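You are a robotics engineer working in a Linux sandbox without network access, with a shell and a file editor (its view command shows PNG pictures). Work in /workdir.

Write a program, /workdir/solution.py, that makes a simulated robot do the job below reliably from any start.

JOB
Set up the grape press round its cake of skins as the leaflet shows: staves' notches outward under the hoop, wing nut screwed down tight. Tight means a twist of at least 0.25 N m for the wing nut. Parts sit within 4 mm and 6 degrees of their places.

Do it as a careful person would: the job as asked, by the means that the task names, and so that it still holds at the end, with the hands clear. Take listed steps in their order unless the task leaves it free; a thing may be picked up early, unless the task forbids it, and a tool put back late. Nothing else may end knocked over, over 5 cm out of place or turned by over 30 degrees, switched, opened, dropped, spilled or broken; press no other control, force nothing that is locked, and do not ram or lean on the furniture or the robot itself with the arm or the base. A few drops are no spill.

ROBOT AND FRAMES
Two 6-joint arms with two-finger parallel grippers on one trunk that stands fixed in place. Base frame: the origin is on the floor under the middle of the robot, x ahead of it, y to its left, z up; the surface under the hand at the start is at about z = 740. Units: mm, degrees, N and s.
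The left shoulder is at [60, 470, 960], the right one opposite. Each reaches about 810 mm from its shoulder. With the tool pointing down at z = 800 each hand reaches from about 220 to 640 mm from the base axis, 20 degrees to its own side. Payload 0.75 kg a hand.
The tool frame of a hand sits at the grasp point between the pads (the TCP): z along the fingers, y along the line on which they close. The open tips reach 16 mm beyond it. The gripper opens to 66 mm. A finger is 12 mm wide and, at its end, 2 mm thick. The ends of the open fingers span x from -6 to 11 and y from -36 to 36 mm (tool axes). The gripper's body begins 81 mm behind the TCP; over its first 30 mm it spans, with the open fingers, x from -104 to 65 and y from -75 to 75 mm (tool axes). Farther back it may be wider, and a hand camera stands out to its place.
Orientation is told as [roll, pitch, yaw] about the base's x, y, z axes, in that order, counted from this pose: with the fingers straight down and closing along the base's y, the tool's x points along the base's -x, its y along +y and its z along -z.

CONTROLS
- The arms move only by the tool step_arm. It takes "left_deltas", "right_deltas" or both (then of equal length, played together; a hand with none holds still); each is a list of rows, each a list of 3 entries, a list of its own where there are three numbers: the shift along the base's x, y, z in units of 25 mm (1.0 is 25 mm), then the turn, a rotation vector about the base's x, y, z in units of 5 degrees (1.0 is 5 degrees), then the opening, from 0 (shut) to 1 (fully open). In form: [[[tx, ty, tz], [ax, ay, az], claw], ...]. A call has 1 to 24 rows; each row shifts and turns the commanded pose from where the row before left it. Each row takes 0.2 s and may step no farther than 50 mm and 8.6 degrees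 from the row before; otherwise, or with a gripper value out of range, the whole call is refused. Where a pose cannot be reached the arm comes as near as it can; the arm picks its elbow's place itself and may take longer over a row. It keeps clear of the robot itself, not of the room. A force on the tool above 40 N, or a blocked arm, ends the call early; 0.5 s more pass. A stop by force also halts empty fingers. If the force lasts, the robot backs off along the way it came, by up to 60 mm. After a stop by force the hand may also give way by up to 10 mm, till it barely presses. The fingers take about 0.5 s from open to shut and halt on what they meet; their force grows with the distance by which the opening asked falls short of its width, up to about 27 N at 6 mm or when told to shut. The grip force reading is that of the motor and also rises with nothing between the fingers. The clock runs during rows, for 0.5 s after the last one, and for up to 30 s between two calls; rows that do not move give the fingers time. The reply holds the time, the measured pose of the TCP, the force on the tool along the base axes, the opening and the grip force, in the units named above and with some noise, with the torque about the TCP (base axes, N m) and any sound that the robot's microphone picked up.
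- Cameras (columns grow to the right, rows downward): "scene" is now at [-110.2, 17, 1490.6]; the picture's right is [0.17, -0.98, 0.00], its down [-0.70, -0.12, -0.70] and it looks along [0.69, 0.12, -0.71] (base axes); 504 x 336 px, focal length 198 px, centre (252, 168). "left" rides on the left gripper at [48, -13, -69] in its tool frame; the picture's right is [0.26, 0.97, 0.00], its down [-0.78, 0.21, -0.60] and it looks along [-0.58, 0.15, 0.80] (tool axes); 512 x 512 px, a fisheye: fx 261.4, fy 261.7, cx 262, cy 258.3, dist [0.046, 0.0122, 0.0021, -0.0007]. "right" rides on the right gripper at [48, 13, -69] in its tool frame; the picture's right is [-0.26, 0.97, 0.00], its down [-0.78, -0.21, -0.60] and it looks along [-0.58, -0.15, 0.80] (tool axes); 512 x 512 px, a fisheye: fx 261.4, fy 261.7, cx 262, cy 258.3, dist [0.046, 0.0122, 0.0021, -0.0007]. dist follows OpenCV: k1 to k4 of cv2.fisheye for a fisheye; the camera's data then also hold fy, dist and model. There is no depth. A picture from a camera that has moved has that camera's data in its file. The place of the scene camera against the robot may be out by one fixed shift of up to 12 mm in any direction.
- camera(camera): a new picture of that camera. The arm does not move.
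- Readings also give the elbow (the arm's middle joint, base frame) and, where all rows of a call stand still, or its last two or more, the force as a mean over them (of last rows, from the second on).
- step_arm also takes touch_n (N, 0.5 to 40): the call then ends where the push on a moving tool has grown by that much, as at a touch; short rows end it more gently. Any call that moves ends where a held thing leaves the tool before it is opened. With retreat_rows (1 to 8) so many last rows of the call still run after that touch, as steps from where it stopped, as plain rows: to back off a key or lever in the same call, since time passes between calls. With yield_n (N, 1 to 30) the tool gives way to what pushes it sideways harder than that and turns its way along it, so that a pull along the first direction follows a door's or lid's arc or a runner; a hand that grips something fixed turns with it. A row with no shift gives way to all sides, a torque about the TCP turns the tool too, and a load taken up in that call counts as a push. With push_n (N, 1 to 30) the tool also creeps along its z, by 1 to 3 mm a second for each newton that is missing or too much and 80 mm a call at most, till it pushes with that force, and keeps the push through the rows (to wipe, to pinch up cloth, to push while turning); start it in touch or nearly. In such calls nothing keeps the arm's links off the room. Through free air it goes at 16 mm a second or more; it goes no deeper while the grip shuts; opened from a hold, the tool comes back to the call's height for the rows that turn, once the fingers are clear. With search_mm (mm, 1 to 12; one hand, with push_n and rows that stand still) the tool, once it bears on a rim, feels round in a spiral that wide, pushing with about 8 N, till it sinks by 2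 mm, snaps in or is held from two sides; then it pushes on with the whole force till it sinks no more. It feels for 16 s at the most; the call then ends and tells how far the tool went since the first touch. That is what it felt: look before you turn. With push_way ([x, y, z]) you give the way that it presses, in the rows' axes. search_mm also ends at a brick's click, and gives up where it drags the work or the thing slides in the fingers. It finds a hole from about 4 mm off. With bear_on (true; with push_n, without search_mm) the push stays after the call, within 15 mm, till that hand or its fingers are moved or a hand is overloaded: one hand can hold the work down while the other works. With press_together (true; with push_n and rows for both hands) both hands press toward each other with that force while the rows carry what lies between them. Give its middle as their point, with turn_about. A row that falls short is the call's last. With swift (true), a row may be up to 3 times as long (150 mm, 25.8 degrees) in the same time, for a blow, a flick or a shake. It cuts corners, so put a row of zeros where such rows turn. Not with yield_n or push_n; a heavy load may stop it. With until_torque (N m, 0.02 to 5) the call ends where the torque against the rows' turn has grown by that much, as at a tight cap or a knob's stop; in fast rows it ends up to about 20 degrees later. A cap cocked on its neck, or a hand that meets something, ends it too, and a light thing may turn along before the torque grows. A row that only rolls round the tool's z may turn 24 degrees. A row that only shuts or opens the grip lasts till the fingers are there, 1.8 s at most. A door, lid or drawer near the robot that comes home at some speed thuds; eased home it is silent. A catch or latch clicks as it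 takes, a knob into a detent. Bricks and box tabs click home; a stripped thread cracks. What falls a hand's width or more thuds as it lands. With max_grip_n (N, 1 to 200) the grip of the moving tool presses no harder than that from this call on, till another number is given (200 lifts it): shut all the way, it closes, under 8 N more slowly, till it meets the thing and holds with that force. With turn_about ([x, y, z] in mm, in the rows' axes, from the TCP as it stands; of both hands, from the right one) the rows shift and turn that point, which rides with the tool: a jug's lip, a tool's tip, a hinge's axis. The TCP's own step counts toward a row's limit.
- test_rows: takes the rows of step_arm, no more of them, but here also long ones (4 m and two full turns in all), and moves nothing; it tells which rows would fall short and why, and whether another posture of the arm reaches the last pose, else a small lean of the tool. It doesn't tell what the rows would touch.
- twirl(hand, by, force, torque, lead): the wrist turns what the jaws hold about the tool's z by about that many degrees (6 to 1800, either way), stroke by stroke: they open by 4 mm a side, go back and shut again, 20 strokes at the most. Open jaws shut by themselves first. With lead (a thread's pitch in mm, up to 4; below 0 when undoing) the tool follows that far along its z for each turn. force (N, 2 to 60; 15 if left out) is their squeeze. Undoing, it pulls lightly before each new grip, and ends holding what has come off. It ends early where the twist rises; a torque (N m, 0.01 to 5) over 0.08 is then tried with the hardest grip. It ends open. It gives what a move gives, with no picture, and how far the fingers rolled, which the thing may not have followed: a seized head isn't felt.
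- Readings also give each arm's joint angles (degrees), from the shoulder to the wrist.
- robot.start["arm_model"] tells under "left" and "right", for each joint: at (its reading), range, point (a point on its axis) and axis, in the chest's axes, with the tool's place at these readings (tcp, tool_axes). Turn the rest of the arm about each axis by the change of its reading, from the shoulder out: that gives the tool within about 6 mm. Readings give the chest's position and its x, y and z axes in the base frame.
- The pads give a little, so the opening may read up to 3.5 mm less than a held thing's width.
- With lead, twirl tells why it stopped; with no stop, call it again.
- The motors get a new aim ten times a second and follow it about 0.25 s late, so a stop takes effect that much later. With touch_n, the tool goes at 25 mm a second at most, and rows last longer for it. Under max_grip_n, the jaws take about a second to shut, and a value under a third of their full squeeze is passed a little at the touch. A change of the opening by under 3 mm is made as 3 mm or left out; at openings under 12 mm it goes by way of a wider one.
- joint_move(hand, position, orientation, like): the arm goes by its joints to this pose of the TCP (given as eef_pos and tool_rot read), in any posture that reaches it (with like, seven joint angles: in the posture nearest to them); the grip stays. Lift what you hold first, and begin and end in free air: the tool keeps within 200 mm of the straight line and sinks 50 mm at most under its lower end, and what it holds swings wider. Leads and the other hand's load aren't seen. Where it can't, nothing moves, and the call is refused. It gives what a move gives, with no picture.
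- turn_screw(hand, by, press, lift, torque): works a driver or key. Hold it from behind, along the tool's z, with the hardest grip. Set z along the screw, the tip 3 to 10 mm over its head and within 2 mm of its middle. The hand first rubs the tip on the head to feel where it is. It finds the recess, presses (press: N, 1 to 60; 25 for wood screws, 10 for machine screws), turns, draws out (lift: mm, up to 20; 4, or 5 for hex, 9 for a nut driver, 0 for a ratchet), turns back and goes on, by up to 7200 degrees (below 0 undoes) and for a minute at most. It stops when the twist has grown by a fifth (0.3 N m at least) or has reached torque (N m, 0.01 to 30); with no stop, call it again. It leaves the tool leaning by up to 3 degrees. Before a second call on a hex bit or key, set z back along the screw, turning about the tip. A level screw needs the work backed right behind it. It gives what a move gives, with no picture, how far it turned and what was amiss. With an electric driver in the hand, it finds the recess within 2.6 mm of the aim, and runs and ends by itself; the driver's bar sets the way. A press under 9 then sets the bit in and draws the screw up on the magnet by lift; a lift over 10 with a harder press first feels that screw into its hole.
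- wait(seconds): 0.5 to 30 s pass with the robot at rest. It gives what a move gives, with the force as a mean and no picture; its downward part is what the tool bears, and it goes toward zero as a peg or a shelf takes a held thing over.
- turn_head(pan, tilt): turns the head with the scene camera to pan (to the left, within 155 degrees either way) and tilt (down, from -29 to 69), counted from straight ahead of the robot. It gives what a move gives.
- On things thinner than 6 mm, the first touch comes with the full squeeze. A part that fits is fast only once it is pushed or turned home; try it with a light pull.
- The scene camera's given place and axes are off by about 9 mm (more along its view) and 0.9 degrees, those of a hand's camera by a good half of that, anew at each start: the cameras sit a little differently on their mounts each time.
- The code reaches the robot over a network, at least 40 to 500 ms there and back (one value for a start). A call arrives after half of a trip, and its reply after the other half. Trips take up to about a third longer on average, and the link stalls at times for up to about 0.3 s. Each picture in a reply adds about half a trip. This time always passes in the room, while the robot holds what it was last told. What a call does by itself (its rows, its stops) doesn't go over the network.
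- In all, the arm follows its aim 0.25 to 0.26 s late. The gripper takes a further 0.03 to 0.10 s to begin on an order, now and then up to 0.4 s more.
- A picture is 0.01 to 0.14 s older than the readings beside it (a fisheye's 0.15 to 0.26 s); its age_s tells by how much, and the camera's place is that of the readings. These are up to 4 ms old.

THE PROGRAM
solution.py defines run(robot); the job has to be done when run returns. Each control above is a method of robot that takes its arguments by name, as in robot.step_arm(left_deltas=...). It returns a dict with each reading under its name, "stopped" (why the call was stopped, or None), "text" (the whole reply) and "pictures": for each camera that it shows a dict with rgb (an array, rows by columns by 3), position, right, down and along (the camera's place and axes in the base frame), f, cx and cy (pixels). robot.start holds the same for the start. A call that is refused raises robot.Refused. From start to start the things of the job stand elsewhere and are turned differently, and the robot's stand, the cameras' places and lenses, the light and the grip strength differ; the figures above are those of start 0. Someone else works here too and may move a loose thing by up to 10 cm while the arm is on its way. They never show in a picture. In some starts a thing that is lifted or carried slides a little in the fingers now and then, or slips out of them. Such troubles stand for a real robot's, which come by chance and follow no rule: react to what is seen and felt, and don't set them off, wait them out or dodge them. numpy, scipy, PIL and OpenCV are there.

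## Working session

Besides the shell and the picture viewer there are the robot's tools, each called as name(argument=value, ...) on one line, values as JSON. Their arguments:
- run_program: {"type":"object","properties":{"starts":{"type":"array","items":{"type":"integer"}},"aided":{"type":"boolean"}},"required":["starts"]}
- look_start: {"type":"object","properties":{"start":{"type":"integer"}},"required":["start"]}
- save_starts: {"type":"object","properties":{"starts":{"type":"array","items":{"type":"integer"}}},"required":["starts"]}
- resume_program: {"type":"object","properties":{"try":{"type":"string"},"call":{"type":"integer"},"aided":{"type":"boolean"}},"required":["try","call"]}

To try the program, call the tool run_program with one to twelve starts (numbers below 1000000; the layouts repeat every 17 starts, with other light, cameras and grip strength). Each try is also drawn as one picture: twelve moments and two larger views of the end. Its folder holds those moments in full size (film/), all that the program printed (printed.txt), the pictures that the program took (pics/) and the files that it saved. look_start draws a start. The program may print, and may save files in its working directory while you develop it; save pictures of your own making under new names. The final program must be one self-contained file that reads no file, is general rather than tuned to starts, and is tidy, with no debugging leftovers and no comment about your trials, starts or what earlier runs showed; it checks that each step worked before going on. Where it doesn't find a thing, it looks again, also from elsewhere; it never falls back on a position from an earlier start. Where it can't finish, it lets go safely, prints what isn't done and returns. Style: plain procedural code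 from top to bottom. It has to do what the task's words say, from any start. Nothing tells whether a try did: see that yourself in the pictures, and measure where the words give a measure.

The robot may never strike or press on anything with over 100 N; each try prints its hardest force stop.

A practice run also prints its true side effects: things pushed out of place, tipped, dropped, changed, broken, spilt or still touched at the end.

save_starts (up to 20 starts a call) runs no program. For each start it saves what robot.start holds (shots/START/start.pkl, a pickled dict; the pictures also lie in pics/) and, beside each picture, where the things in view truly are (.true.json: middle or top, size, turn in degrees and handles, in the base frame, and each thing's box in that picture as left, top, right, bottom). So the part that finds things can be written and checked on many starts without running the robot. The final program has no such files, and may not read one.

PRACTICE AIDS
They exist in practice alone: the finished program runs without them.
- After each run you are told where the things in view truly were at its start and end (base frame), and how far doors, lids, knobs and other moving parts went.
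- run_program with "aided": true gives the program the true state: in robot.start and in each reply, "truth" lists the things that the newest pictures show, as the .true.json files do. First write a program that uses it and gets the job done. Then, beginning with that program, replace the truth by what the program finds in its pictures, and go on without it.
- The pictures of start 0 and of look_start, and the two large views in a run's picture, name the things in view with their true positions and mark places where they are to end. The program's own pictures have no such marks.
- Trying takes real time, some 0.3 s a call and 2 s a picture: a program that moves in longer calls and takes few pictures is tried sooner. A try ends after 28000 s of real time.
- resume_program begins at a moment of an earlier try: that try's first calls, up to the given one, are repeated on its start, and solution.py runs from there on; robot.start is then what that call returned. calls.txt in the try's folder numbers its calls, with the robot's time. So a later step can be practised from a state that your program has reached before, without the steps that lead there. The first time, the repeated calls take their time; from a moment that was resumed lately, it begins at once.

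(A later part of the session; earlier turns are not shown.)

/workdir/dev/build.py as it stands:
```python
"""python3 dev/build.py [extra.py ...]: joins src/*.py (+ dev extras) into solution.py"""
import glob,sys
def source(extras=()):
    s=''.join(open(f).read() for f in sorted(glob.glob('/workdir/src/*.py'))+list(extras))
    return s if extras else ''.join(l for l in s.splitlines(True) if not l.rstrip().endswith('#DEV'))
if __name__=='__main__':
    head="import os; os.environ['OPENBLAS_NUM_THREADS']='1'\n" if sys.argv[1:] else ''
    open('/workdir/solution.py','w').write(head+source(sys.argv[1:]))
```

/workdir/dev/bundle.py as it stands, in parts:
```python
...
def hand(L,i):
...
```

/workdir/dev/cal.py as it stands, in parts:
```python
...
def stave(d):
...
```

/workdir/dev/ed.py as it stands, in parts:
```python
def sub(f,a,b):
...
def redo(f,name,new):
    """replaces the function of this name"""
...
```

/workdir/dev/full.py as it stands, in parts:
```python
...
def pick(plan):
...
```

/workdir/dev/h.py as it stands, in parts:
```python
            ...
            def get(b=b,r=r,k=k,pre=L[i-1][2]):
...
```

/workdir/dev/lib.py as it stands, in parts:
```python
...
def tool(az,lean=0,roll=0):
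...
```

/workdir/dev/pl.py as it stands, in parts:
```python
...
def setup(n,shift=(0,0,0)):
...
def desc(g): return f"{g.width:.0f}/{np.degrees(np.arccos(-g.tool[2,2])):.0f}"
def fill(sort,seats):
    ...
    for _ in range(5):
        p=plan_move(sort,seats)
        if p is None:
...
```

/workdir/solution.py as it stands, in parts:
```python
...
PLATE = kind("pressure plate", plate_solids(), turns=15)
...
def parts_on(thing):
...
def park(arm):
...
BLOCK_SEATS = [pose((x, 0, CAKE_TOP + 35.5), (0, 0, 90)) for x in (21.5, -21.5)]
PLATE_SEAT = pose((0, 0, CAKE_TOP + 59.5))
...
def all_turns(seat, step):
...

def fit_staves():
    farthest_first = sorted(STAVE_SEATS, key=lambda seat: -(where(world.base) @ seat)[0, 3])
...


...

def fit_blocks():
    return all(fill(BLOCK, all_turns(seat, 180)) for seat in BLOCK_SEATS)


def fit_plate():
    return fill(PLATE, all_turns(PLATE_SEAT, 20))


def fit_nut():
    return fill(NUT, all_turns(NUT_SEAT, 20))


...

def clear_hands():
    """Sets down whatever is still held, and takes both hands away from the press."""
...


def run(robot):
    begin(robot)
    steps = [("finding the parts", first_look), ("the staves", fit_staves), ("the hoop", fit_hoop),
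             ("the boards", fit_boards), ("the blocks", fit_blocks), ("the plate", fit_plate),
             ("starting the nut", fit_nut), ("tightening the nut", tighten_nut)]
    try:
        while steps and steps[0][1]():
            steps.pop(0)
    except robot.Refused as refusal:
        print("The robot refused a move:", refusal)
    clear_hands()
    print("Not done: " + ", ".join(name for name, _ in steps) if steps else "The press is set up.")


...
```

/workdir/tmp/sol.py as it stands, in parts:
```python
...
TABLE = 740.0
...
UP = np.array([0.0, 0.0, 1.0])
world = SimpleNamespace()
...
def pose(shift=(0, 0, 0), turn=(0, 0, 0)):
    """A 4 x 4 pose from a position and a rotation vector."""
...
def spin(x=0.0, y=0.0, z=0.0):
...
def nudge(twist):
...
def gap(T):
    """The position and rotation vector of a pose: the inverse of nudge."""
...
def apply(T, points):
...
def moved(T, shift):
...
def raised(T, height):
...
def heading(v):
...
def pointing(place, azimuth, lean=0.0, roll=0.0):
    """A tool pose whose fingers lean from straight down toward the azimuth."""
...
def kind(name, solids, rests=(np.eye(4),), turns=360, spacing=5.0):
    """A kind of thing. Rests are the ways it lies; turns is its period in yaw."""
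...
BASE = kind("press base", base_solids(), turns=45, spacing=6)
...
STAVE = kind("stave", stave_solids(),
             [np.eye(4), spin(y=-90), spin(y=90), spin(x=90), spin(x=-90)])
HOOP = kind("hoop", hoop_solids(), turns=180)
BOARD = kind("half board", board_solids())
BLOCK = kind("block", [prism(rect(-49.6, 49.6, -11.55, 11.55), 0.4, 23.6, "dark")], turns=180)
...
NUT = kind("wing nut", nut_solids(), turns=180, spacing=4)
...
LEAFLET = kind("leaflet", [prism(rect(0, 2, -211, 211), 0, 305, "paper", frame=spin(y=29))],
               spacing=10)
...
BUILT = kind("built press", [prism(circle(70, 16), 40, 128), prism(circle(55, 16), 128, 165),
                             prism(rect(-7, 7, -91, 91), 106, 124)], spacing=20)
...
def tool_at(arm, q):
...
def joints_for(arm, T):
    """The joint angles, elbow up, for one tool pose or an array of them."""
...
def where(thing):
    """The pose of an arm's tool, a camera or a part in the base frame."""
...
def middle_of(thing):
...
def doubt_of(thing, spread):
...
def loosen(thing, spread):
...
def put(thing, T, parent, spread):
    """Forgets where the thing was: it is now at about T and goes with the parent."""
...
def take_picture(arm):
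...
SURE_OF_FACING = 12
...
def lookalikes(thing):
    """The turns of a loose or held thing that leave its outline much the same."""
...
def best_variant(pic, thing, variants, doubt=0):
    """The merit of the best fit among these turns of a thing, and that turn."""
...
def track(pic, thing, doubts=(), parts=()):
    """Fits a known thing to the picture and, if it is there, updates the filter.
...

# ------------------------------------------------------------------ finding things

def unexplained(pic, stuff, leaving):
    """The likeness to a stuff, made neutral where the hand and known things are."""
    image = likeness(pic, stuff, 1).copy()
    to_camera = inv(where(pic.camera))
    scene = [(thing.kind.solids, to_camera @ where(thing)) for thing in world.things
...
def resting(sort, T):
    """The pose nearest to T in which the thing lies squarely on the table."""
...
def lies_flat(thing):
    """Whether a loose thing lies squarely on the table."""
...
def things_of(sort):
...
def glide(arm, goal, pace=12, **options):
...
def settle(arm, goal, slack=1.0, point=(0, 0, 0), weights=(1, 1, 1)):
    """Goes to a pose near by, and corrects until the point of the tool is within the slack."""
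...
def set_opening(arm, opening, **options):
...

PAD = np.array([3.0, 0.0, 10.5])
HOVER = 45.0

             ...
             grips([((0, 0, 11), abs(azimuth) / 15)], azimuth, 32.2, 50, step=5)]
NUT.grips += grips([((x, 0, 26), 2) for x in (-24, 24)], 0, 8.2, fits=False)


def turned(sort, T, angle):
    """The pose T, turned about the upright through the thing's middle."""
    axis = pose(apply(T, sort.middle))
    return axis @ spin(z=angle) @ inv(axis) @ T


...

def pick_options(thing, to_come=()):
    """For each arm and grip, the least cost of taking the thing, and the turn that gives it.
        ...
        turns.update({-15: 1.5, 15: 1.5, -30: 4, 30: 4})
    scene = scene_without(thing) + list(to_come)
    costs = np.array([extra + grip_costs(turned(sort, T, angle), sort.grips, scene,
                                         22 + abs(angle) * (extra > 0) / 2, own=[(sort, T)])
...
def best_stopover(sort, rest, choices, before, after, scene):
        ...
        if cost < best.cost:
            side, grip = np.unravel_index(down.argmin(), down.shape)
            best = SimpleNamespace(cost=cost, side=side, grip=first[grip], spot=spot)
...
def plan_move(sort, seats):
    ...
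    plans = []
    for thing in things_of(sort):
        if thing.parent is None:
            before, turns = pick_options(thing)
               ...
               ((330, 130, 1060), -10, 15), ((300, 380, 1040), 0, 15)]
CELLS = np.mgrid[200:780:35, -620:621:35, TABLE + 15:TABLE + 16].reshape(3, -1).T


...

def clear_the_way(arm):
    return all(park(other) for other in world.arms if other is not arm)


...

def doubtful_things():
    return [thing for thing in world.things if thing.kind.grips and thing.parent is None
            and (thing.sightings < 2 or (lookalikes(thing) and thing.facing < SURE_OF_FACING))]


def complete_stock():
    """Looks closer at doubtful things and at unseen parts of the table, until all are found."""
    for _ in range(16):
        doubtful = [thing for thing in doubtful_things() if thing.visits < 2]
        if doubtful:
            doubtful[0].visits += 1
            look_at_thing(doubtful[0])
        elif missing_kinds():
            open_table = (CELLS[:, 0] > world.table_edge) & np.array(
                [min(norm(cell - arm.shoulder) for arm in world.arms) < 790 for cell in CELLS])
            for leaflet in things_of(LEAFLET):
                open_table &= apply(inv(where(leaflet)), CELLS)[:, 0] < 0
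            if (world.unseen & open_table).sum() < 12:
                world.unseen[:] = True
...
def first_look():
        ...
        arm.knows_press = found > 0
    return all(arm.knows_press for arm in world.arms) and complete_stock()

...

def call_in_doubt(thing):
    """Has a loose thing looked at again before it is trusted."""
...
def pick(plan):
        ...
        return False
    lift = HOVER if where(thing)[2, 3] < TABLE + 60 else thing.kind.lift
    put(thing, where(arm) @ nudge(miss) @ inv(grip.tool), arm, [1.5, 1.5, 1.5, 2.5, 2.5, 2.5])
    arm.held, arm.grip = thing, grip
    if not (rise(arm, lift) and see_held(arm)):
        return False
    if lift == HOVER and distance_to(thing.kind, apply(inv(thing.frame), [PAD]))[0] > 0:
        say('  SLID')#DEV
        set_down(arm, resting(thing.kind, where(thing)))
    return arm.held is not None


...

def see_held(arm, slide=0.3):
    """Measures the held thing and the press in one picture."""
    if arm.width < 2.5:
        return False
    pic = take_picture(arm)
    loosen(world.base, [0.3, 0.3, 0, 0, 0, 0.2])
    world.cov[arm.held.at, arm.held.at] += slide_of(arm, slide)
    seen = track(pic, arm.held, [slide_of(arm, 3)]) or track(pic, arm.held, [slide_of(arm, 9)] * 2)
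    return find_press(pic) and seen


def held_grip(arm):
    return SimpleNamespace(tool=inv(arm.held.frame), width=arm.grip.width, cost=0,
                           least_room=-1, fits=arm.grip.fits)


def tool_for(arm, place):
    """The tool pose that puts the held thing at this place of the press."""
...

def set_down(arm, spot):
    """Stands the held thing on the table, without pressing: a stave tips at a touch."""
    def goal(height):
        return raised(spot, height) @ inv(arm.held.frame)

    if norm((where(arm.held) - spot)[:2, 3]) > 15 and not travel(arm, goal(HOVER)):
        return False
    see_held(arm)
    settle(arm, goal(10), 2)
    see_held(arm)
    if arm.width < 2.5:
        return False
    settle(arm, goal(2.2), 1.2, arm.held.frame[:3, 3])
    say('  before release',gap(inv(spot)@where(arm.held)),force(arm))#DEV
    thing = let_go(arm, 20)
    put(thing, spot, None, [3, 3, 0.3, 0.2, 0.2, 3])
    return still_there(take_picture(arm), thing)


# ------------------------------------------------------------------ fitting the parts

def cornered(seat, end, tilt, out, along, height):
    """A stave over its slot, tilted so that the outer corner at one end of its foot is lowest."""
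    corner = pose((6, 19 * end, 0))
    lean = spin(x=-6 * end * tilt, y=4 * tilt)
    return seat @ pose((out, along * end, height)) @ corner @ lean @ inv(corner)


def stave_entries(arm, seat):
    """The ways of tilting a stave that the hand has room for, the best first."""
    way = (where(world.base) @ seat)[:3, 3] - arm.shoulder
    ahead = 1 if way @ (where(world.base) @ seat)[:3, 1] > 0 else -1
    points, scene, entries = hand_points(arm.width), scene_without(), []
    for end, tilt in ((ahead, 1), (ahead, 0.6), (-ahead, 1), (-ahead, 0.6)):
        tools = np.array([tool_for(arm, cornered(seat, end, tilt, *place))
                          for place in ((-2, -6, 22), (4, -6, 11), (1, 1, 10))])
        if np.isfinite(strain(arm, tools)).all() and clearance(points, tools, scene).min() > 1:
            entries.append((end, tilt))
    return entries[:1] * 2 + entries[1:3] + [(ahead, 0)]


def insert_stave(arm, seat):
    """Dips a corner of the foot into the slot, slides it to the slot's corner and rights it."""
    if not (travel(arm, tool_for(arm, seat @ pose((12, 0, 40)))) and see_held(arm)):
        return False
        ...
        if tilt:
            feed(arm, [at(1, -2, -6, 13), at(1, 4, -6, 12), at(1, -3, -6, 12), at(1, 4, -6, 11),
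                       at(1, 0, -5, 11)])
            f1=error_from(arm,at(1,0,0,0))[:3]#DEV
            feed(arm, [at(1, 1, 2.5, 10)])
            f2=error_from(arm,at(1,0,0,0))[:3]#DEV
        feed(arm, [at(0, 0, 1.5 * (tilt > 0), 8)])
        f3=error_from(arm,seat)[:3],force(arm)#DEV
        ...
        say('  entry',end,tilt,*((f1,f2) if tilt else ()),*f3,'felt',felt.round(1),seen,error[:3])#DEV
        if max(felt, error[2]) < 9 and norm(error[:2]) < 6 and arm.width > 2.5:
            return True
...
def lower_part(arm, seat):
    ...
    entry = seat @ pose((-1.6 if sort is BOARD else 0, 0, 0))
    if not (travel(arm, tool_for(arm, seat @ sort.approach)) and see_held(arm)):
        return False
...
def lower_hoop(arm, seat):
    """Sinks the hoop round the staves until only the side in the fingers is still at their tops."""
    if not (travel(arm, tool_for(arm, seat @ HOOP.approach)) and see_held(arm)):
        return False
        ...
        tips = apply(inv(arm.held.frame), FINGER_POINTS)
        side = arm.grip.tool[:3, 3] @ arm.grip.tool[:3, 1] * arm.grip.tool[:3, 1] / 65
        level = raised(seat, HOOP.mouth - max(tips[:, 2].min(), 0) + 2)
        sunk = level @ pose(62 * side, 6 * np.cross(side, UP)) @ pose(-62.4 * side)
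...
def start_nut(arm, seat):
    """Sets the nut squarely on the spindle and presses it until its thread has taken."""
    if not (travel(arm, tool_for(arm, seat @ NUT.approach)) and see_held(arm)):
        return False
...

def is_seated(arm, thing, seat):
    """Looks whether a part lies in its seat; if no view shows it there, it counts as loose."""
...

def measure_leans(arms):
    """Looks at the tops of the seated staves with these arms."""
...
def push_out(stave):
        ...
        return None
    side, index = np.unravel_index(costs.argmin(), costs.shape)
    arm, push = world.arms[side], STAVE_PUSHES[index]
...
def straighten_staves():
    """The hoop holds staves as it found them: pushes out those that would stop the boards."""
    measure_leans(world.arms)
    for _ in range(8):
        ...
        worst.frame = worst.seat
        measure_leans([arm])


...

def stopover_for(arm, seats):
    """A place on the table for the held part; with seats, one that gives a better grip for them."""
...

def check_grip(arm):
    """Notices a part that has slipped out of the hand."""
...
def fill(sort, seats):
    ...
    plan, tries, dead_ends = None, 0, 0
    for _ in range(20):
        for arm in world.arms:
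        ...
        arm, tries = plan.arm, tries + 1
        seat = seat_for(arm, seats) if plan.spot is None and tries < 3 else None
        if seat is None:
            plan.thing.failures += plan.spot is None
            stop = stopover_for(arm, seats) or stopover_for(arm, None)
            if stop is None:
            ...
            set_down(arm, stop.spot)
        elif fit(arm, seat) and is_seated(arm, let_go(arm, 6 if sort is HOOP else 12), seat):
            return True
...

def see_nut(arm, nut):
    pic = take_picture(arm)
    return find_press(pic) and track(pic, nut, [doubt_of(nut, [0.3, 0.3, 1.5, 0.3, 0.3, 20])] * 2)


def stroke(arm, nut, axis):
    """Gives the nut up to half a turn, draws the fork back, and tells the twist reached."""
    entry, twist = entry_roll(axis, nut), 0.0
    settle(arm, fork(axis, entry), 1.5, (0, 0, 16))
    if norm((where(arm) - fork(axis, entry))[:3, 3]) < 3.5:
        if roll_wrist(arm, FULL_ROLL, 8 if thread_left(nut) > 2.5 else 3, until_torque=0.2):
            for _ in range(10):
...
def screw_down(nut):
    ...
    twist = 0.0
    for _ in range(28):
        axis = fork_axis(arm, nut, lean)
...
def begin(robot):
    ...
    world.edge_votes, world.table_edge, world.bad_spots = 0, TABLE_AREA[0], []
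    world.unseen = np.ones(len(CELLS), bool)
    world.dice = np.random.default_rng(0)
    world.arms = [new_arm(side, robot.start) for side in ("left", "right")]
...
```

```bash
cd /workdir/dev; cat > e3.py <<'EOF'
from ed import *
# ---------------- planning
sub('g','''def pick_options(thing, to_come=()):''','''def pick_options(thing, scene):''')
sub('g','''    scene = scene_without(thing) + list(to_come)
''','')
redo('g','plan_move','''
def as_plan(thing, turns, side, grip, cost, spot=None):
    return SimpleNamespace(thing=thing, arm=world.arms[side], grip=thing.kind.grips[grip],
                           turn=turns[side, grip], cost=cost, spot=spot)


def plan_move(sort, seats):
    """Which loose thing of this kind to take, and how, to fill one of these seats."""
    after = seat_costs(sort, seats, sort.grips).min(0)
    options, plans = [], []
    for thing in loose_parts(sort):
        before, turns = pick_options(thing, scene_without(thing))
        before += thing.failures * world.dice.uniform(0, 4, before.shape)
        options.append((thing, before, turns))
        plans.append(as_plan(thing, turns, *cheapest(before + after), (before + after).min()))
    if all(plan.cost > 11 for plan in plans):
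        for thing, before, turns in sorted(options, key=lambda option: option[1].min())[:2]:
            stop = plan_stopover(thing, sort.grips, before, after)
            if stop:
                plans.append(as_plan(thing, turns, stop.side, stop.grip, stop.cost + 5, stop.spot))
    best = min(plans, key=lambda plan: plan.cost, default=None)
    return best if best and best.cost < np.inf else None


def plan_to_free(thing):
    """How to move a part that could not be taken once the press is built, if it is such a one."""
    lasting = scene_without(*loose_parts()) + [(BUILT, where(world.base))]
    if pick_options(thing, lasting)[0].min() < 13:
        return None
    before, turns = pick_options(thing, scene_without(thing))
    stop = plan_stopover(thing, thing.kind.grips, before, np.zeros(before.shape))
    return stop and as_plan(thing, turns, stop.side, stop.grip, stop.cost, stop.spot)
''')
sub('g','''def turned(sort, T, angle):''','''def cheapest(costs):
    """The arm and the grip with the least cost."""
    return np.unravel_index(costs.argmin(), costs.shape)


def turned(sort, T, angle):''')
sub('g','''np.unravel_index(down.argmin(), down.shape)''','cheapest(down)')
sub('j','''np.unravel_index(costs.argmin(), costs.shape)''','cheapest(costs)')
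sub('g','''PAD = np.array([3.0, 0.0, 10.5])
''','''PAD, TIP = np.array([3.0, 0.0, 10.5]), np.array([3.0, 0.0, 16.7])
''')
sub('g','''8.2, fits=False)
''','''8.2, fits=False)
SHOVES = [SimpleNamespace(tool=pointing((0, 0, 0), azimuth, lean, roll) @ pose(-TIP), width=0,
                          cost=(lean / 45) ** 2, least_room=1.5)
          for azimuth in range(-80, 81, 20) for lean in range(0, 51, 10)
          for roll in range(-90, 91, 30)]
''')
# ---------------- stock
redo('d','forget','''
def loose_parts(sort=None):
    return [thing for thing in world.things
            if thing.kind.grips and thing.parent is None and sort in (None, thing.kind)]


def forget(thing):
    """Gives a thing up as gone. It will be sought first about where it was."""
    world.things = [other for other in world.things if other is not thing]
    world.unseen |= norm((CELLS - middle_of(thing))[:, :2], axis=1) < 170
    world.searched = False
''')
sub('h','''CELLS = np.mgrid[200:780:35, -620:621:35, TABLE + 15:TABLE + 16].reshape(3, -1).T
''','')
sub('d','''# ------------------------------------------------------------------ finding things

''','''# ------------------------------------------------------------------ finding things

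CELLS = np.mgrid[200:780:35, -620:621:35, TABLE + 15:TABLE + 16].reshape(3, -1).T


''')
redo('h','doubtful_things','''
def doubtful_things():
    return [thing for thing in loose_parts() if thing.visits < 2
            and (thing.sightings < 2 or (lookalikes(thing) and thing.facing < SURE_OF_FACING))]


def search_table():
    """Looks at some large patch of the table that hasn't been seen lately."""
    near_an_arm = np.min([norm(CELLS - arm.shoulder, axis=1) for arm in world.arms], 0) < 790
    open_table = near_an_arm & (CELLS[:, 0] > world.table_edge)
    for leaflet in things_of(LEAFLET):
        open_table &= apply(inv(where(leaflet)), CELLS)[:, 0] < 0
    if (world.unseen & open_table).sum() < 8:
        world.unseen[:] = True
    cells = CELLS[world.unseen & open_table]
    near = norm(cells[:, None] - cells, axis=2) < 110
    look_at(cells[near[(near.sum(1) * world.dice.uniform(0.7, 1, len(cells))).argmax()]])
''')
redo('h','complete_stock','''
def complete_stock(needed=None):
    """Looks closer at doubtful things and searches for missing ones, until all are found.

    A search that has failed is made again only when the needed kind has run out.
    """
    for _ in range(16):
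        doubtful, missing = doubtful_things(), missing_kinds()
        if doubtful:
            doubtful[0].visits += 1
            look_at_thing(doubtful[0])
        elif missing and (not world.searched or (needed in missing and not loose_parts(needed))):
            search_table()
        else:
            break
    world.searched = True
    world.unseen &= bool(missing_kinds())
''')
sub('h','''    return all(arm.knows_press for arm in world.arms) and complete_stock()''',
'''    if not all(arm.knows_press for arm in world.arms):
        return False
    complete_stock()
    return True''')
sub('z','''    world.unseen = np.ones(len(CELLS), bool)
''','''    world.unseen, world.searched = np.ones(len(CELLS), bool), False
''')
# ---------------- handling
redo('i','call_in_doubt','''
EMPTY = 1.2


def call_in_doubt(thing):
    """Has a loose thing looked at again before it is trusted."""
    thing.sightings, thing.visits = 1, 0
''')
sub('i','''    clear_the_way(arm)
    set_opening(arm, min(opening, arm.opening))
''','''    thing.facing = min(thing.facing, SURE_OF_FACING)
    clear_the_way(arm)
    set_opening(arm, min(opening, arm.opening))
''')
sub('i','''    lift = HOVER if where(thing)[2, 3] < TABLE + 60 else thing.kind.lift
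    put(thing, where(arm) @ nudge(miss) @ inv(grip.tool), arm, [1.5, 1.5, 1.5, 2.5, 2.5, 2.5])
    arm.held, arm.grip = thing, grip
    if not (rise(arm, lift) and see_held(arm)):
        return False
    if lift == HOVER and distance_to(thing.kind, apply(inv(thing.frame), [PAD]))[0] > 0:
        say('  SLID')#DEV
        set_down(arm, resting(thing.kind, where(thing)))
    return arm.held is not None
''','''    from_table, T = lies_flat(thing), where(thing)
    thing.facing *= T[2, 2] > 0.9
    put(thing, where(arm) @ nudge(miss) @ inv(grip.tool), arm, [1.5, 1.5, 1.5, 2.5, 2.5, 2.5])
    arm.held, arm.grip, arm.gripped = thing, grip, arm.width
    lift = HOVER if T[2, 3] < TABLE + 60 else thing.kind.lift
    if not (rise(arm, lift) and see_held(arm, 1)):
        return False
    if from_table and not is_secure(arm):
        say('  SLID')#DEV
        set_down(arm, resting(thing.kind, where(thing)))
    return arm.held is not None


def is_secure(arm):
    """Whether the pads still have the held thing well between them."""
    pad = apply(inv(arm.held.frame), [PAD])
    return arm.width > arm.gripped - 2 and distance_to(arm.held.kind, pad)[0] <= 0


def check_grip(arm):
    """Notices a part that has slipped out of the hand."""
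    if arm.held is not None and arm.width < EMPTY:
        say('  LOST')#DEV
        forget(arm.held)
        arm.held = None
        set_opening(arm, 20)
        rise(arm, HOVER)
''')
redo('j','check_grip','')
redo('i','see_held','''
def see_held(arm, slide=0.3):
    """Measures the held thing and the press in one picture. After a carry, the slide is 1."""
    if arm.width < EMPTY:
        return False
    pic = take_picture(arm)
    loosen(world.base, [0.3, 0.3, 0, 0, 0, 0.2])
    world.cov[arm.held.at, arm.held.at] += slide_of(arm, slide)
    slight, far = [slide_of(arm, 3)], [slide_of(arm, 9)] * 2
    seen = track(pic, arm.held, slight + far * (slide >= 1)) or track(pic, arm.held, far)
    return find_press(pic) and seen


def carry(arm, place):
    """Takes the held thing to a place of the press, and looks whether it is still held well."""
    return travel(arm, tool_for(arm, place)) and see_held(arm, 1) and is_secure(arm)
''')
redo('i','set_down','''
def set_down(arm, spot):
    """Stands the held thing on the table, without pressing: a stave tips at a touch."""
    def goal(height):
        return raised(spot, height) @ inv(arm.held.frame)

    if norm((where(arm.held) - spot)[:2, 3]) < 15 or travel(arm, goal(HOVER)):
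        see_held(arm, 1)
        settle(arm, goal(10), 2)
        see_held(arm)
        if arm.width < EMPTY:
            return False
        settle(arm, goal(2.2), 1.2, arm.held.frame[:3, 3])
        miss = gap(inv(raised(spot, 2.2)) @ where(arm.held))
        say('  before release',miss,force(arm))#DEV
        if norm(miss[:3]) < 5 and norm(miss[3:]) < 5:
            thing = let_go(arm, 20)
            put(thing, spot, None, [3, 3, 0.3, 0.2, 0.2, 3])
            return still_there(take_picture(arm), thing)
        rise(arm, HOVER)
    if arm.width > EMPTY:
        world.bad_spots.append(spot[:2, 3])
    return False


def stopover_for(arm, seats=None):
    """A place on the table for the held part; with seats, one that gives a better grip for them."""
    sort = arm.held.kind
    before = np.array([[0 if other is arm else np.inf] for other in world.arms])
    after = seat_costs(sort, seats, sort.grips).min(0) if seats else np.zeros((2, len(sort.grips)))
    return plan_stopover(arm.held, [held_grip(arm)], before, after)


def put_away(arm):
    """Sets down whatever the hand holds, where it is easy to take again."""
    for _ in range(5):
        check_grip(arm)
        stop = arm.held and stopover_for(arm)
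        if stop:
            set_down(arm, stop.spot)


def shove(thing, site, way, far):
    """Pushes a thing of the press with the shut fingertips, from a free site of its own frame."""
    ahead = where(thing)[:3, :3] @ way
    start = pose(apply(where(thing), site))
    costs = (grip_costs(start, SHOVES, scene_without(), 0) + [push.cost for push in SHOVES]
             + grip_costs(moved(start, (far + 6) * ahead), SHOVES, scene_without(thing), 0))
    side, index = cheapest(costs)
    arm = world.arms[side]

    def goal(height):
        return pose(apply(where(thing), site) + height * UP) @ SHOVES[index].tool

    if costs.min() == np.inf or not clear_the_way(arm):
        return False
    set_opening(arm, 0)
    if not travel(arm, goal(HOVER)):
        return False
    for height in (15, 0):
        find_press(take_picture(arm))
        settle(arm, goal(height), 1.2, TIP)
    here, steps = where(arm), np.arange(0, 20, 0.25)
    fingers = apply(inv(where(thing)) @ here, hand_points(0))
    free = sum(distance_to(thing.kind, fingers + step * way).min() > 0 for step in steps) / 4
    glide(arm, moved(here, (free + far) * ahead), 2, free=False)
    settle(arm, moved(here, (free + far) * ahead), 1.0, TIP)
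    gone = (apply(where(arm), TIP) - apply(here, TIP)) @ ahead - free
    say('  shoved',arm.side,round(costs.min(),1),free,round(far,1),round(gone,1),force(arm))#DEV
    thing.frame = thing.frame @ pose(max(gone, 0) * way)
    loosen(thing, np.array([1, 1, 0, 0, 0, 0.7]) * (1 + far / 6))
    glide(arm, moved(where(arm), -5 * ahead), 3)
    return rise(arm, HOVER)
''')
redo('j','stopover_for','')
# ---------------- fitting
sub('j','''    return entries[:1] * 2 + entries[1:3] + [(ahead, 0)]''','''    return (entries * 2 + [(ahead, 0)] * 2)[:2]''')
sub('j','''    if not (travel(arm, tool_for(arm, seat @ pose((12, 0, 40)))) and see_held(arm)):''','''    if not carry(arm, seat @ pose((12, 0, 40))):''')
sub('j','''    if not (travel(arm, tool_for(arm, seat @ sort.approach)) and see_held(arm)):''','''    if not carry(arm, seat @ sort.approach):''')
sub('j','''    if not (travel(arm, tool_for(arm, seat @ HOOP.approach)) and see_held(arm)):''','''    if not carry(arm, seat @ HOOP.approach):''')
sub('j','''    if not (travel(arm, tool_for(arm, seat @ NUT.approach)) and see_held(arm)):''','''    if not carry(arm, seat @ NUT.approach):''')
sub('j','''            feed(arm, [at(1, -2, -6, 13), at(1, 4, -6, 12), at(1, -3, -6, 12), at(1, 4, -6, 11),
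                       at(1, 0, -5, 11)])''','''            feed(arm, [at(1, -2, -6, 12), at(1, 4, -6, 11), at(1, -3, -6, 10.5), at(1, 4, -6, 9.5),
                       at(1, 0, -5, 9.5)])''')
sub('j','at(1, 1, 2.5, 10)','at(1, 1, 2.5, 9)')
sub('j','at(0, 0, 1.5 * (tilt > 0), 8)','at(0, 0, 1.5 * (tilt > 0), 7.5)')
sub('j','((-2, -6, 22), (4, -6, 11), (1, 1, 10))','((-2, -6, 22), (4, -6, 10), (1, 1, 9))')
sub('j','arm.width > 2.5','arm.width > EMPTY')
sub('j','''        side = arm.grip.tool[:3, 3] @ arm.grip.tool[:3, 1] * arm.grip.tool[:3, 1] / 65
''','''        side = spin(z=45 * round(heading(apply(inv(arm.held.frame), PAD)) / 45))[:3, 0]
''')
redo('j','is_seated','''
def offset_of(part):
    """How far the middle of a part on the press is shifted and turned from its seat."""
    middle = pose(part.kind.middle)
    return gap(inv(part.seat @ middle) @ part.frame @ middle)


def is_seated(part, seat, arm=None):
    """Looks whether a part lies in its seat; if no view shows it there, it counts as loose."""
    sort, found = part.kind, where(world.base) @ seat
    part.seat, middle = seat, pose(sort.middle)
    for attempt in range(3):
        put(part, where(world.base) @ seat, world.base, [1, 1, 0.5, 1, 1, 1.5])
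        pic = take_picture(arm) if arm and not attempt else look_at_thing(part)
        if pic and find_press(pic) and track(pic, part, [doubt_of(part, [3, 3, 5, 4, 4, 5])] * 2):
            error, found = offset_of(part), where(part)
            say('  seated?',error,truth_of(part))#DEV
            across = error[:2] / [2.5 if sort is BLOCK else 1, 1]
            if norm(across) < 3.4 and abs(error[2]) < 3 and norm(error[3:]) < 5:
                level = nudge(error * [1, 1, 0, 0, 0, 1] * (sort is not STAVE))
                put(part, where(world.base) @ seat @ middle @ level @ inv(middle), world.base,
                    [0.6, 0.6, 0.2, 0.4, 0.4, 0.8])
                return True
        say('  not seen in seat')#DEV
    put(part, found, None, [2, 2, 2, 2, 2, 2])
    call_in_doubt(part)
    return False


def survey(parts, spread, sites, arms):
    """Measures parts on the press that may have moved by this spread; gives those not seen."""
    doubt, unseen = np.diag(np.square(spread)), parts
    for part in parts:
        world.cov[part.at, part.at] += doubt
    points = np.vstack([apply(where(part), sites) for part in parts])
    for arm in arms:
        pic = look_at(points, None, [arm])
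        seen = [part.at for part in parts if pic and track(pic, part, [1.5 * doubt])]
        unseen = [part for part in unseen if part.at not in seen]
    return unseen
''')
redo('j','measure_leans','''
def survey_staves(arms):
    unseen = survey(things_of(STAVE), [0.2, 0.2, 0, 0.5, 1.2, 0.3], [(-4, 0, 102)], arms)
    say('  leans',len(unseen),np.array([lean_of(t) for t in sorted(things_of(STAVE),key=lambda t:heading(t.seat[:3,3]))]),true_leans())#DEV
    return unseen
''')
sub('j','    measure_leans(world.arms)','    survey_staves(world.arms)')
sub('j','''        measure_leans([arm])
''','''        survey_staves([arm])


def centre_blocks(slack):
    """Nothing guides the blocks along their length: pushes them by an end until they are even."""
    blocks = things_of(BLOCK)
    ends = [(x, y, 23.6) for x in (-49, -30, 30, 49) for y in (-10, 10)]
    for pushes in range(5):
        survey(blocks, [2.5, 0.7, 0.1, 0.2, 0.2, 1], ends, world.arms)
        worst = max(blocks, key=lambda block: abs(offset_of(block)[0]))
        off = offset_of(worst)[0]
        say('  blocks',[offset_of(b)[[0,1,5]] for b in blocks],true_press().split()[-4:])#DEV
        end = np.array([np.sign(off), 0, 0])
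        if abs(off) < slack or pushes == 4:
            break
        shove(worst, 57 * end + 16 * UP, -end, 0.85 * abs(off))
    return abs(off) < 4
''')
sub('j','            complete_stock()\n','            complete_stock(sort)\n')
sub('j','''                for thing in things_of(sort):
                    call_in_doubt(thing)''','''                for thing in loose_parts(sort):
                    call_in_doubt(thing)''')
sub('j','''        seat = seat_for(arm, seats) if plan.spot is None and tries < 3 else None
''','''        direct = plan.spot is None and tries < 3 and is_secure(arm)
        seat = seat_for(arm, seats) if direct else None
''')
sub('j','stopover_for(arm, seats) or stopover_for(arm, None)','stopover_for(arm, seats) or stopover_for(arm)')
sub('j','is_seated(arm, let_go(arm, 6 if sort is HOOP else 12), seat)','is_seated(let_go(arm, 6 if sort is HOOP else 12), seat, arm)')
sub('j','for _ in range(20):','for _ in range(28):')
# ---------------- nut
redo('k','see_nut','''
def see_nut(arm, nut):
    """Measures how high the nut stands and where its wings point."""
    pic = take_picture(arm)
    if not find_press(pic):
        return False
    doubt = doubt_of(nut, [0.3, 0.3, 1.5, 0.3, 0.3, 15])
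    turns = [spin(z=yaw) for yaw in range(0, 180, 30)]
    nut.frame = nut.frame @ best_variant(pic, nut, turns, doubt)[1]
    return track(pic, nut, [doubt] * 2)
''')
sub('k','''    settle(arm, fork(axis, entry), 1.5, (0, 0, 16))
''','''    settle(arm, fork(axis, entry, 6), 1.5, (0, 0, 16))
    glide(arm, fork(axis, entry), 3)
''')
EOF
python3 e3.py && cd .. && cat > tmp/t2.py <<'EOF'
import sys; sys.path.insert(0,'/workdir/dev')
from pl import *
gc=np.array([g.cost for g in STAVE.grips])
for n in (1,3,4,5,6,7,9,10,13,14):
    setup(n);b=where(world.base);t0=time.time()
    far=sorted(STAVE_SEATS,key=lambda s:-(b@s)[0,3])[:3]
    o=[]
    for d,arm in [(0,0),(15,0),(15,1)]+[(30,0),(40,0),(30,1),(40,1)]*(n in(9,5,14,4)):
        w=(world.arms[arm].shoulder-b[:3,3])*[1,1,0];w/=norm(w)
        c=(seat_costs(STAVE,far,STAVE.grips,d*w)+gc).min((1,2))
        o.append(f"{d}{'lr'[arm]}:{c.max():.1f}({clearance(BASE.marks,np.array([moved(b,d*w)]),scene_without(world.base))[0]:.0f})")
    t1=time.time()
    h=[(t.kind.name,middle_of(t)[:2]) for t in loose_parts() if plan_to_free(t)]
    print(n,*o,h,round(t1-t0),round(time.time()-t1),flush=True)
EOF
python3 tmp/t2.py
```

```text
1 0l:2.0(12) 15l:2.0(12) 15r:1.9(12) [] 1 4
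3 0l:2.6(12) 15l:2.5(12) 15r:2.2(11) [] 1 5
4 0l:2.2(12) 15l:2.2(12) 15r:2.2(12) 30l:2.1(12) 40l:2.1(12) 30r:2.2(12) 40r:2.2(12) [] 2 5
5 0l:3.8(12) 15l:3.0(12) 15r:3.6(12) 30l:2.5(9) 40l:2.5(2) 30r:3.4(12) 40r:3.3(12) [] 1 5
6 0l:2.3(12) 15l:2.0(12) 15r:2.3(8) [('stave', array([644., -39.]))] 1 15
7 0l:2.7(12) 15l:2.5(12) 15r:2.7(12) [] 1 3
9 0l:inf(12) 15l:5.2(12) 15r:inf(12) 30l:4.0(12) 40l:3.4(10) 30r:4.8(12) 40r:4.0(12) [] 1 5
10 0l:2.0(12) 15l:2.0(12) 15r:1.9(12) [] 1 4
13 0l:2.8(12) 15l:2.3(8) 15r:2.8(9) [] 1 6
14 0l:4.0(12) 15l:3.7(12) 15r:3.1(12) 30l:3.6(7) 40l:3.5(2) 30r:2.6(12) 40r:2.3(10) [] 2 6
```

```bash
cd /workdir/dev; cat > e4.py <<'EOF'
from ed import *
redo('z','fit_staves','''
def free_far_parts():
    """Brings nearer the parts that the press would bar once it is built."""
    for _ in range(5):
        complete_stock()
        plan = next(filter(None, map(plan_to_free, loose_parts())), None)
        if plan is None:
            break
        say('free',plan.thing.kind.name,middle_of(plan.thing))#DEV
        pick(plan)
        put_away(plan.arm)


def draw_press_nearer():
    """Where its far slots are out of reach, draws the press a little nearer by its basin."""
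    def effort(shift):
        if clearance(BASE.marks, np.array([moved(home, shift)]), scene_without(world.base)) < 3:
            return np.inf
        costs = seat_costs(STAVE, STAVE_SEATS, STAVE.grips, shift)
        return (costs + [grip.cost for grip in STAVE.grips]).min((1, 2)).max() + norm(shift) / 20

    home = where(world.base)
    if effort(np.zeros(3)) < 5.2:
        return
    ways = [(arm.shoulder - home[:3, 3]) * [1, 1, 0] for arm in world.arms]
    shift = min((far * way / norm(way) for far in (0, 12, 22, 32) for way in ways), key=effort)
    for _ in range(3):
        left = apply(inv(where(world.base)), home[:3, 3] + shift) * [1, 1, 0]
        say('draw',shift,left,true_press())#DEV
        if norm(left) < 5:
            break
        shove(world.base, 86 * left / norm(left) + 31 * UP, left / norm(left), norm(left))
        look_at_thing(world.base)


def make_room():
    draw_press_nearer()
    free_far_parts()
    return True


def fit_staves():
    """Fills the slots, the farthest first, and looks whether all the staves still stand."""
    for _ in range(3):
        for seat in sorted(STAVE_SEATS, key=lambda seat: -(where(world.base) @ seat)[0, 3]):
            filled = any(np.allclose(stave.seat, seat) for stave in parts_on(world.base))
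            if not (filled or fill(STAVE, [seat])):
                return False
        if all([is_seated(stave, stave.seat) for stave in survey_staves(world.arms)]):
            return True
    return False
''')
redo('z','fit_blocks','''
def fit_blocks():
    if not all(fill(BLOCK, all_turns(seat, 180)) for seat in BLOCK_SEATS):
        return False
    centre_blocks(1.8)
    return True
''')
redo('z','fit_plate','''
def fit_plate():
    if not fill(PLATE, all_turns(PLATE_SEAT, 20)):
        return False
    centre_blocks(2.6)
    return True
''')
redo('z','clear_hands','''
def check_press():
    """Looks whether the blocks, which alone are free to shift, have kept their places."""
    return abs(offset_of(survey_blocks())[0]) < 4
''')
sub('z','''    steps = [("finding the parts", first_look), ("the staves", fit_staves), ("the hoop", fit_hoop),
             ("the boards", fit_boards), ("the blocks", fit_blocks), ("the plate", fit_plate),
             ("starting the nut", fit_nut), ("tightening the nut", tighten_nut)]
    try:
        while steps and steps[0][1]():
            steps.pop(0)
    except robot.Refused as refusal:
        print("The robot refused a move:", refusal)
    clear_hands()
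''','''    steps = [("finding the press", first_look), ("making room", make_room),
             ("the staves", fit_staves), ("the hoop", fit_hoop), ("the boards", fit_boards),
             ("the blocks", fit_blocks), ("the plate", fit_plate), ("starting the nut", fit_nut),
             ("tightening the nut", tighten_nut), ("keeping the blocks even", check_press)]
    try:
        while steps and steps[0][1]():
            steps.pop(0)
    except robot.Refused as refusal:
        print("The robot refused a move:", refusal)
    for arm in world.arms:
        put_away(arm)
        park(arm)
''')
redo('j','centre_blocks','''
def survey_blocks():
    """Measures the blocks from both sides, and gives the one that is farther off lengthwise."""
    ends = [(x, y, 23.6) for x in (-49, -30, 30, 49) for y in (-10, 10)]
    survey(things_of(BLOCK), [2.5, 0.7, 0.1, 0.2, 0.2, 1], ends, world.arms)
    say('  blocks',*[offset_of(b)[[0,1,5]] for b in things_of(BLOCK)],*[w for w in true_press().split() if 'block' in w])#DEV
    return max(things_of(BLOCK), key=lambda block: abs(offset_of(block)[0]))


def centre_blocks(slack):
    """Nothing guides the blocks along their length: pushes them by an end until they are even."""
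    for _ in range(5):
        block = survey_blocks()
        off = offset_of(block)[0]
        if abs(off) < slack:
            break
        end = np.array([np.sign(off), 0, 0])
        shove(block, 57 * end + 16 * UP, -end, 0.85 * abs(off))
''')
EOF
python3 e4.py; sed -i 's/o.append(f"{norm(d):.0f}\/{t\[.tilt.\]}" if/&/; s/({d\[0\]:.0f},{d\[1\]:.0f},{t\[.centre.\]\[2\]-740:.0f}/({d[0]:.1f},{d[1]:.1f},{t["centre"][2]-740:.0f}/' rec.py; sed -i "s/{t\[\"centre\"\]\[2\]-740:.0f}/{t['centre'][2]-740:.0f}/" rec.py; grep -n "def true_press" -A8 rec.py | tail -3; cd ..; python3 -m pyflakes --version 2>/dev/null; python3 dev/build.py dev/rec.py dev/full.py; python3 -c "
import ast,builtins,sys
src=open('solution.py').read();t=ast.parse(src)
names={n.id for n in ast.walk(t) if isinstance(n,ast.Name) and isinstance(n.ctx,ast.Store)}|{n.name for n in ast.walk(t) if isinstance(n,(ast.FunctionDef,ast.ClassDef))}|{a.arg for n in ast.walk(t) if isinstance(n,ast.arguments) for a in n.args+n.kwonlyargs+[x for x in (n.vararg,n.kwarg) if x]}|{(a.asname or a.name) for n in ast.walk(t) if isinstance(n,(ast.Import,ast.ImportFrom)) for a in n.names}|set(dir(builtins))
print({n.id for n in ast.walk(t) if isinstance(n,ast.Name)}-names)"; tail -n 2 runs/033_start37*/out.txt; sed -n '/def fill/,$p' src/j_fit.py
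```

```text
52-        if norm(d)<75 and t is not b[0]: o.append(f"{norm(d):.0f}/{t['tilt']}" if 'stave' in t['name'] else f"{t['name'].split()[-1]}({d[0]:.1f},{d[1]:.1f},{t['centre'][2]-740:.0f},{wrap(t['yaw']-b[0]['yaw'],90):.0f},{t['tilt']})")
53-    return ' '.join(o)
54-def true_leans():
{'refusal'}
[681 1384s] base [474. -26.] -89.0 est[ 5.2 -0.3] 61/0 61/0 61/0 62/0 61/0 61/0 61/0 61/0 hoop(0,1,115,0,0) board(1,-28,120,0,0) block(-22,-1,148,-1,0) board(-1,29,120,0,0) block(20,-2,148,-1,0) plate(0,0,170,-39,0) nut(0,0,197,21,0)
[681 1384s] real 1724 cpu 148
def fill(sort, seats):
    """Gets a part of this kind into one of these seats, and tells whether it lies there."""
    fit = {STAVE.name: insert_stave, HOOP.name: lower_hoop, NUT.name: start_nut}.get(
        sort.name, lower_part)
    plan, tries, dead_ends = None, 0, 0
    for _ in range(28):
        for arm in world.arms:
            check_grip(arm)
        if plan is None or plan.arm.held is None:
            complete_stock(sort)
            plan, tries = plan_move(sort, seats), 0
            say(sort.name,*((plan.arm.side,plan.grip.width,'lean',np.degrees(np.arccos(-plan.grip.tool[2,2])).round(),'turn',plan.turn,'cost',round(plan.cost,1),'stop' if plan.spot is not None else '',middle_of(plan.thing)) if plan else ('NO PLAN',[middle_of(t) for t in things_of(sort) if t.parent is None])))#DEV
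            if plan is None:
                dead_ends += 1
                if dead_ends == 3:
                    return False
                for thing in loose_parts(sort):
                    call_in_doubt(thing)
            elif not pick(plan):
                plan.thing.failures += 1
            continue
        arm, tries = plan.arm, tries + 1
        direct = plan.spot is None and tries < 3 and is_secure(arm)
        seat = seat_for(arm, seats) if direct else None
        if seat is None:
            plan.thing.failures += plan.spot is None
            stop = stopover_for(arm, seats) or stopover_for(arm)
            if stop is None:
                return False
            set_down(arm, stop.spot)
        elif fit(arm, seat) and is_seated(let_go(arm, 6 if sort is HOOP else 12), seat, arm):
            return True
    return False
```

```bash
cd /workdir/dev; sed -i 's/distance_to(arm.held.kind, pad)\[0\] <= 0/distance_to(arm.held.kind, pad)[0] < 1.5/' ../src/i_handle.py
cat > mock.py <<'EOF'
"""dry run without pictures, to catch slips of the pen: python3 dev/mock.py N"""
import pl
from h import *
from scipy.spatial.transform import Rotation as Rot
class Fake:
    Refused=RuntimeError;n=0;t=0;truth=None
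    def __init__(s): s.start=pl.L0;s.last=dict(pl.L0)
    def step_arm(s,**k):
        s.n+=1;r=dict(s.last);r['stopped']=None;r['text']=''
        for a in world.arms:
            if a.side+'_deltas' in k:
                T=tool_at(a,joints_for(a,a.command)+a.lag-a.friction*a.way)
                r[a.side+'_eef_pos']=T[:3,3];r[a.side+'_tool_rot']=Rot.from_matrix((T@spin(y=180))[:3,:3]).as_euler('xyz',degrees=True)
                w=k[a.side+'_deltas'][-1][2]*66
                r[a.side+'_grip_width']=max(w,s.grip.get(a.side,0)) if w<1 else w
                if 'until_torque' in k:
                    nut=things_of(NUT)[0]
                    if thread_left(nut)<1: r['stopped']='torque';r[a.side+'_ft_torque']=-.5*T[:3,2]
        s.last=r;return r
n=int(sys.argv[1]);pl.setup(n);R=world.robot=Fake();R.grip={}
_pick,_letgo=sol.pick,sol.let_go
def pick(plan): R.grip[plan.arm.side]=plan.grip.width-1;return _pick(plan)
def let_go(arm,play): R.grip[arm.side]=0;return _letgo(arm,play)
def track(pic,t,doubts=(),parts=()):
    t.sightings+=1;t.facing=50
    if t.kind is BLOCK and t.parent is world.base and not hasattr(t,'x') and sum(b.parent is world.base for b in things_of(BLOCK))==2: t.x=1;t.frame=t.frame@pose((3*(-1)**t.at.start//6*0+3,0,0))
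    return True
vars(sol).update(pick=pick,let_go=let_go,track=track,take_picture=lambda arm:SimpleNamespace(camera=arm.camera),find_press=lambda pic:True,take_stock=lambda pic:None,
    best_variant=lambda pic,t,v,d=0:(1,v[0]),begin=lambda r:None,first_look=lambda:True)
for t in world.things: t.sightings=3;t.facing=50
sol.run(R)
EOF
cd ..; (timeout 560 python3 dev/mock.py 9 > tmp/m9.txt 2>&1 & timeout 560 python3 dev/mock.py 6 > tmp/m6.txt 2>&1; wait); for f in tmp/m9.txt tmp/m6.txt; do grep -v "entry\|seated\|aligned\|lower\|release" $f | cut -c1-170; done
```

```text
[0 0s] draw [-23.   22.3   0. ] [-23.   22.3   0. ] 
[7 0s]   shoved left 4.2 7.0 32.0 32.0 [0.2 0.2 0.1]
[11 0s] draw [-23.   22.3   0. ] [-0.  0.  0.] 
[11 0s] stave left 7 lean 50.0 turn 0 cost 4.5  [474. 492. 791.]
[31 0s] stave left 7 lean 30.0 turn 0 cost 2.5  [511. 438. 791.]
[50 0s] stave right 7 lean 40.0 turn 0 cost 2.7  [381. -36. 791.]
[71 0s] stave left 7 lean 30.0 turn 0 cost 2.8  [621. 434. 791.]
[93 0s] stave left 7 lean 50.0 turn 0 cost 5.4  [358. 151. 791.]
[113 0s] stave right 7 lean 40.0 turn 0 cost 2.9  [391.  79. 791.]
[134 0s] stave left 7 lean 30.0 turn 0 cost 3.2  [445. 314. 796.]
[155 0s] stave NO PLAN [array([675.,  30., 791.])]
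[159 0s] stave NO PLAN [array([675.,  30., 791.])]
[163 0s] stave NO PLAN [array([675.,  30., 791.])]
Not done: the staves, the hoop, the boards, the blocks, the plate, starting the nut, tightening the nut, keeping the blocks even
[0 0s] free stave [644. -39. 791.]
[16 0s] stave right 7 lean 40.0 turn -15 cost 5.6  [ 332. -240.  791.]
[35 0s] stave left 7 lean 40.0 turn 0 cost 3.0  [364. 361. 791.]
[56 0s] stave right 7 lean 10.0 turn 15 cost 7.1  [ 335. -104.  791.]
[78 0s] stave left 7 lean 40.0 turn 0 cost 3.7  [582. 339. 791.]
[100 0s] stave left 7 lean 0.0 turn 0 cost 8.8 stop [535. 263. 791.]
[116 0s] stave right 7 lean 40.0 turn 0 cost 2.4  [302.  60. 791.]
[138 0s] stave left 7 lean 30.0 turn 0 cost 9.7 stop [543. 133. 791.]
[155 0s] stave right 7 lean 30.0 turn 0 cost 2.5  [302. -60. 791.]
[176 0s] stave left 7 lean 40.0 turn 0 cost 9.7 stop [585.  94. 791.]
[192 0s] stave right 7 lean 30.0 turn 0 cost 2.5  [302.  90. 791.]
[214 0s] stave left 7 lean 40.0 turn 0 cost 11.1 stop [648. 112. 791.]
[232 0s] stave right 7 lean 20.0 turn 0 cost 3.3  [332.   0. 791.]
[263 0s]   leans 0 [-0. -0.  0.  0. -0. -0.  0.  0.] 
[263 0s] hoop right 4.8 lean 0.0 turn 0 cost 1.5  [ 380. -343.  749.]
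[276 0s]   fed [ 0.  0.  0. -0.  0. -0.]
[276 0s]   sunk 9.0 [-0.7  0.7  0. ] [ 0.  0.  0. -0.  0. -0.] [ 0.2 -0.3  0.4] [ 0.  0.  0. -0.  0.  0.]
[288 0s]   leans 0 [-0. -0.  0.  0. -0. -0.  0.  0.] 
[288 0s] half board right 14 lean 20.0 turn 0 cost 4.5  [ 527.  -359.   759.1]
[305 0s] half board right 14 lean 20.0 turn 0 cost 4.5  [ 594.  -246.   759.1]
[321 0s] block right 24 lean 30.0 turn 0 cost 3.6  [ 635. -395.  752.]
[336 0s] block right 24 lean 40.0 turn 30 cost 16.8 stop [ 721. -521.  752.]
[352 0s] block right 24 lean 30.0 turn 0 cost 3.4  [ 482. -270.  752.]
[375 0s]   blocks [ 3.  0. -0.] [ 3. -0.  0.]
[383 0s]   shoved left 3.2 6.25 2.5 2.5 [0.2 0.2 0.1]
[391 0s]   blocks [ 0.5  0.  -0. ] [ 3. -0.  0.]
[396 0s]   shoved right 2.4 6.25 2.5 2.5 [ 0.2 -0.3  0.4]
[407 0s]   blocks [ 0.5  0.  -0. ] [ 0.4 -0.   0. ]
[407 0s] pressure plate right 34 lean 20.0 turn 90 cost 2.0  [ 397. -578.  750.]
[436 0s]   blocks [ 0.5  0.  -0. ] [ 0.4 -0.   0. ]
[436 0s] wing nut right 8.2 lean 50.0 turn 0 cost 13.0 stop [ 623. -111.  757.]
[451 0s] wing nut right 32.2 lean 20.0 turn 0 cost 1.7  [ 392. -240.  757.]
[463 0s]   pressed [-0.  -0.1 -1.5 -0.   0.   0. ] [ 0.2 -0.3  0.4] [ 0.  0.  0. -0. -0.  0.]
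[585 0s]     twist 0.5 150.0 [ 0.2 -0.3  0.4]
[589 0s]   tight right 10 -0.7
[598 0s]   blocks [ 0.5  0.  -0. ] [ 0.4 -0.   0. ]
The press is set up.
```

```bash
cd /workdir/dev; cat > e5.py <<'EOF'
from ed import *
sub('g','''    lasting = scene_without(*loose_parts()) + [(BUILT, where(world.base))]
''','''    earlier = [part for part in loose_parts() if ORDER.index(part.kind) <= ORDER.index(thing.kind)]
    lasting = scene_without(*earlier) + [(BUILT, where(world.base))]
''')
sub('b','''STOCK = ''','''ORDER = [STAVE, HOOP, BOARD, BLOCK, PLATE, NUT]
STOCK = ''')
EOF
python3 e5.py; cd ..; cat > tmp/t2.py <<'EOF'
import sys; sys.path.insert(0,'/workdir/dev')
from pl import *
setup(9,(-23,22.3,0))
print([(t.kind.name[:6],middle_of(t)[:2].round()) for t in world.things])
s=[t for t in things_of(STAVE) if abs(middle_of(t)[0]-675)<3][0]
def show(scene):
    c,tn=pick_options(s,scene);i=np.argsort(c.ravel())[:4];print([(j//c.shape[1],desc(STAVE.grips[j%c.shape[1]]),round(c.ravel()[j],1),tn.ravel()[j]) for j in i])
show(scene_without(s));show(scene_without(*things_of(STAVE))+[(BUILT,where(world.base))]);show(scene_without(*loose_parts())+[(BUILT,where(world.base))])
show(scene_without(*things_of(STAVE))+[(STAVE,where(world.base)@q) for q in STAVE_SEATS])
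print(plan_to_free(s) is not None)
EOF
python3 tmp/t2.py
```

```text
[('press ', array([512.,  32.])), ('stave', array([381., -36.])), ('stave', array([474., 492.])), ('stave', array([445., 314.])), ('stave', array([621., 434.])), ('stave', array([675.,  30.])), ('stave', array([391.,  79.])), ('stave', array([358., 151.])), ('stave', array([511., 438.])), ('hoop', array([ 419., -254.])), ('half b', array([ 595., -170.])), ('block', array([ 685., -262.])), ('half b', array([ 568., -305.])), ('block', array([ 655., -421.])), ('pressu', array([ 401., -412.])), ('wing n', array([623., 272.])), ('rack', array([475., 291.])), ('leafle', array([820.,  48.]))]
[(np.int64(0), '7/60', np.float64(inf), np.int64(0)), (np.int64(0), '7/50', np.float64(inf), np.int64(0)), (np.int64(0), '7/40', np.float64(inf), np.int64(0)), (np.int64(0), '7/30', np.float64(inf), np.int64(0))]
[(np.int64(0), '7/60', np.float64(inf), np.int64(0)), (np.int64(0), '7/50', np.float64(inf), np.int64(0)), (np.int64(0), '7/40', np.float64(inf), np.int64(0)), (np.int64(0), '7/30', np.float64(inf), np.int64(0))]
[(np.int64(0), '7/60', np.float64(inf), np.int64(0)), (np.int64(0), '7/50', np.float64(inf), np.int64(0)), (np.int64(0), '7/40', np.float64(inf), np.int64(0)), (np.int64(0), '7/30', np.float64(inf), np.int64(0))]
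[(np.int64(0), '7/60', np.float64(inf), np.int64(0)), (np.int64(0), '7/50', np.float64(inf), np.int64(0)), (np.int64(0), '7/40', np.float64(inf), np.int64(0)), (np.int64(0), '7/30', np.float64(inf), np.int64(0))]
False
```

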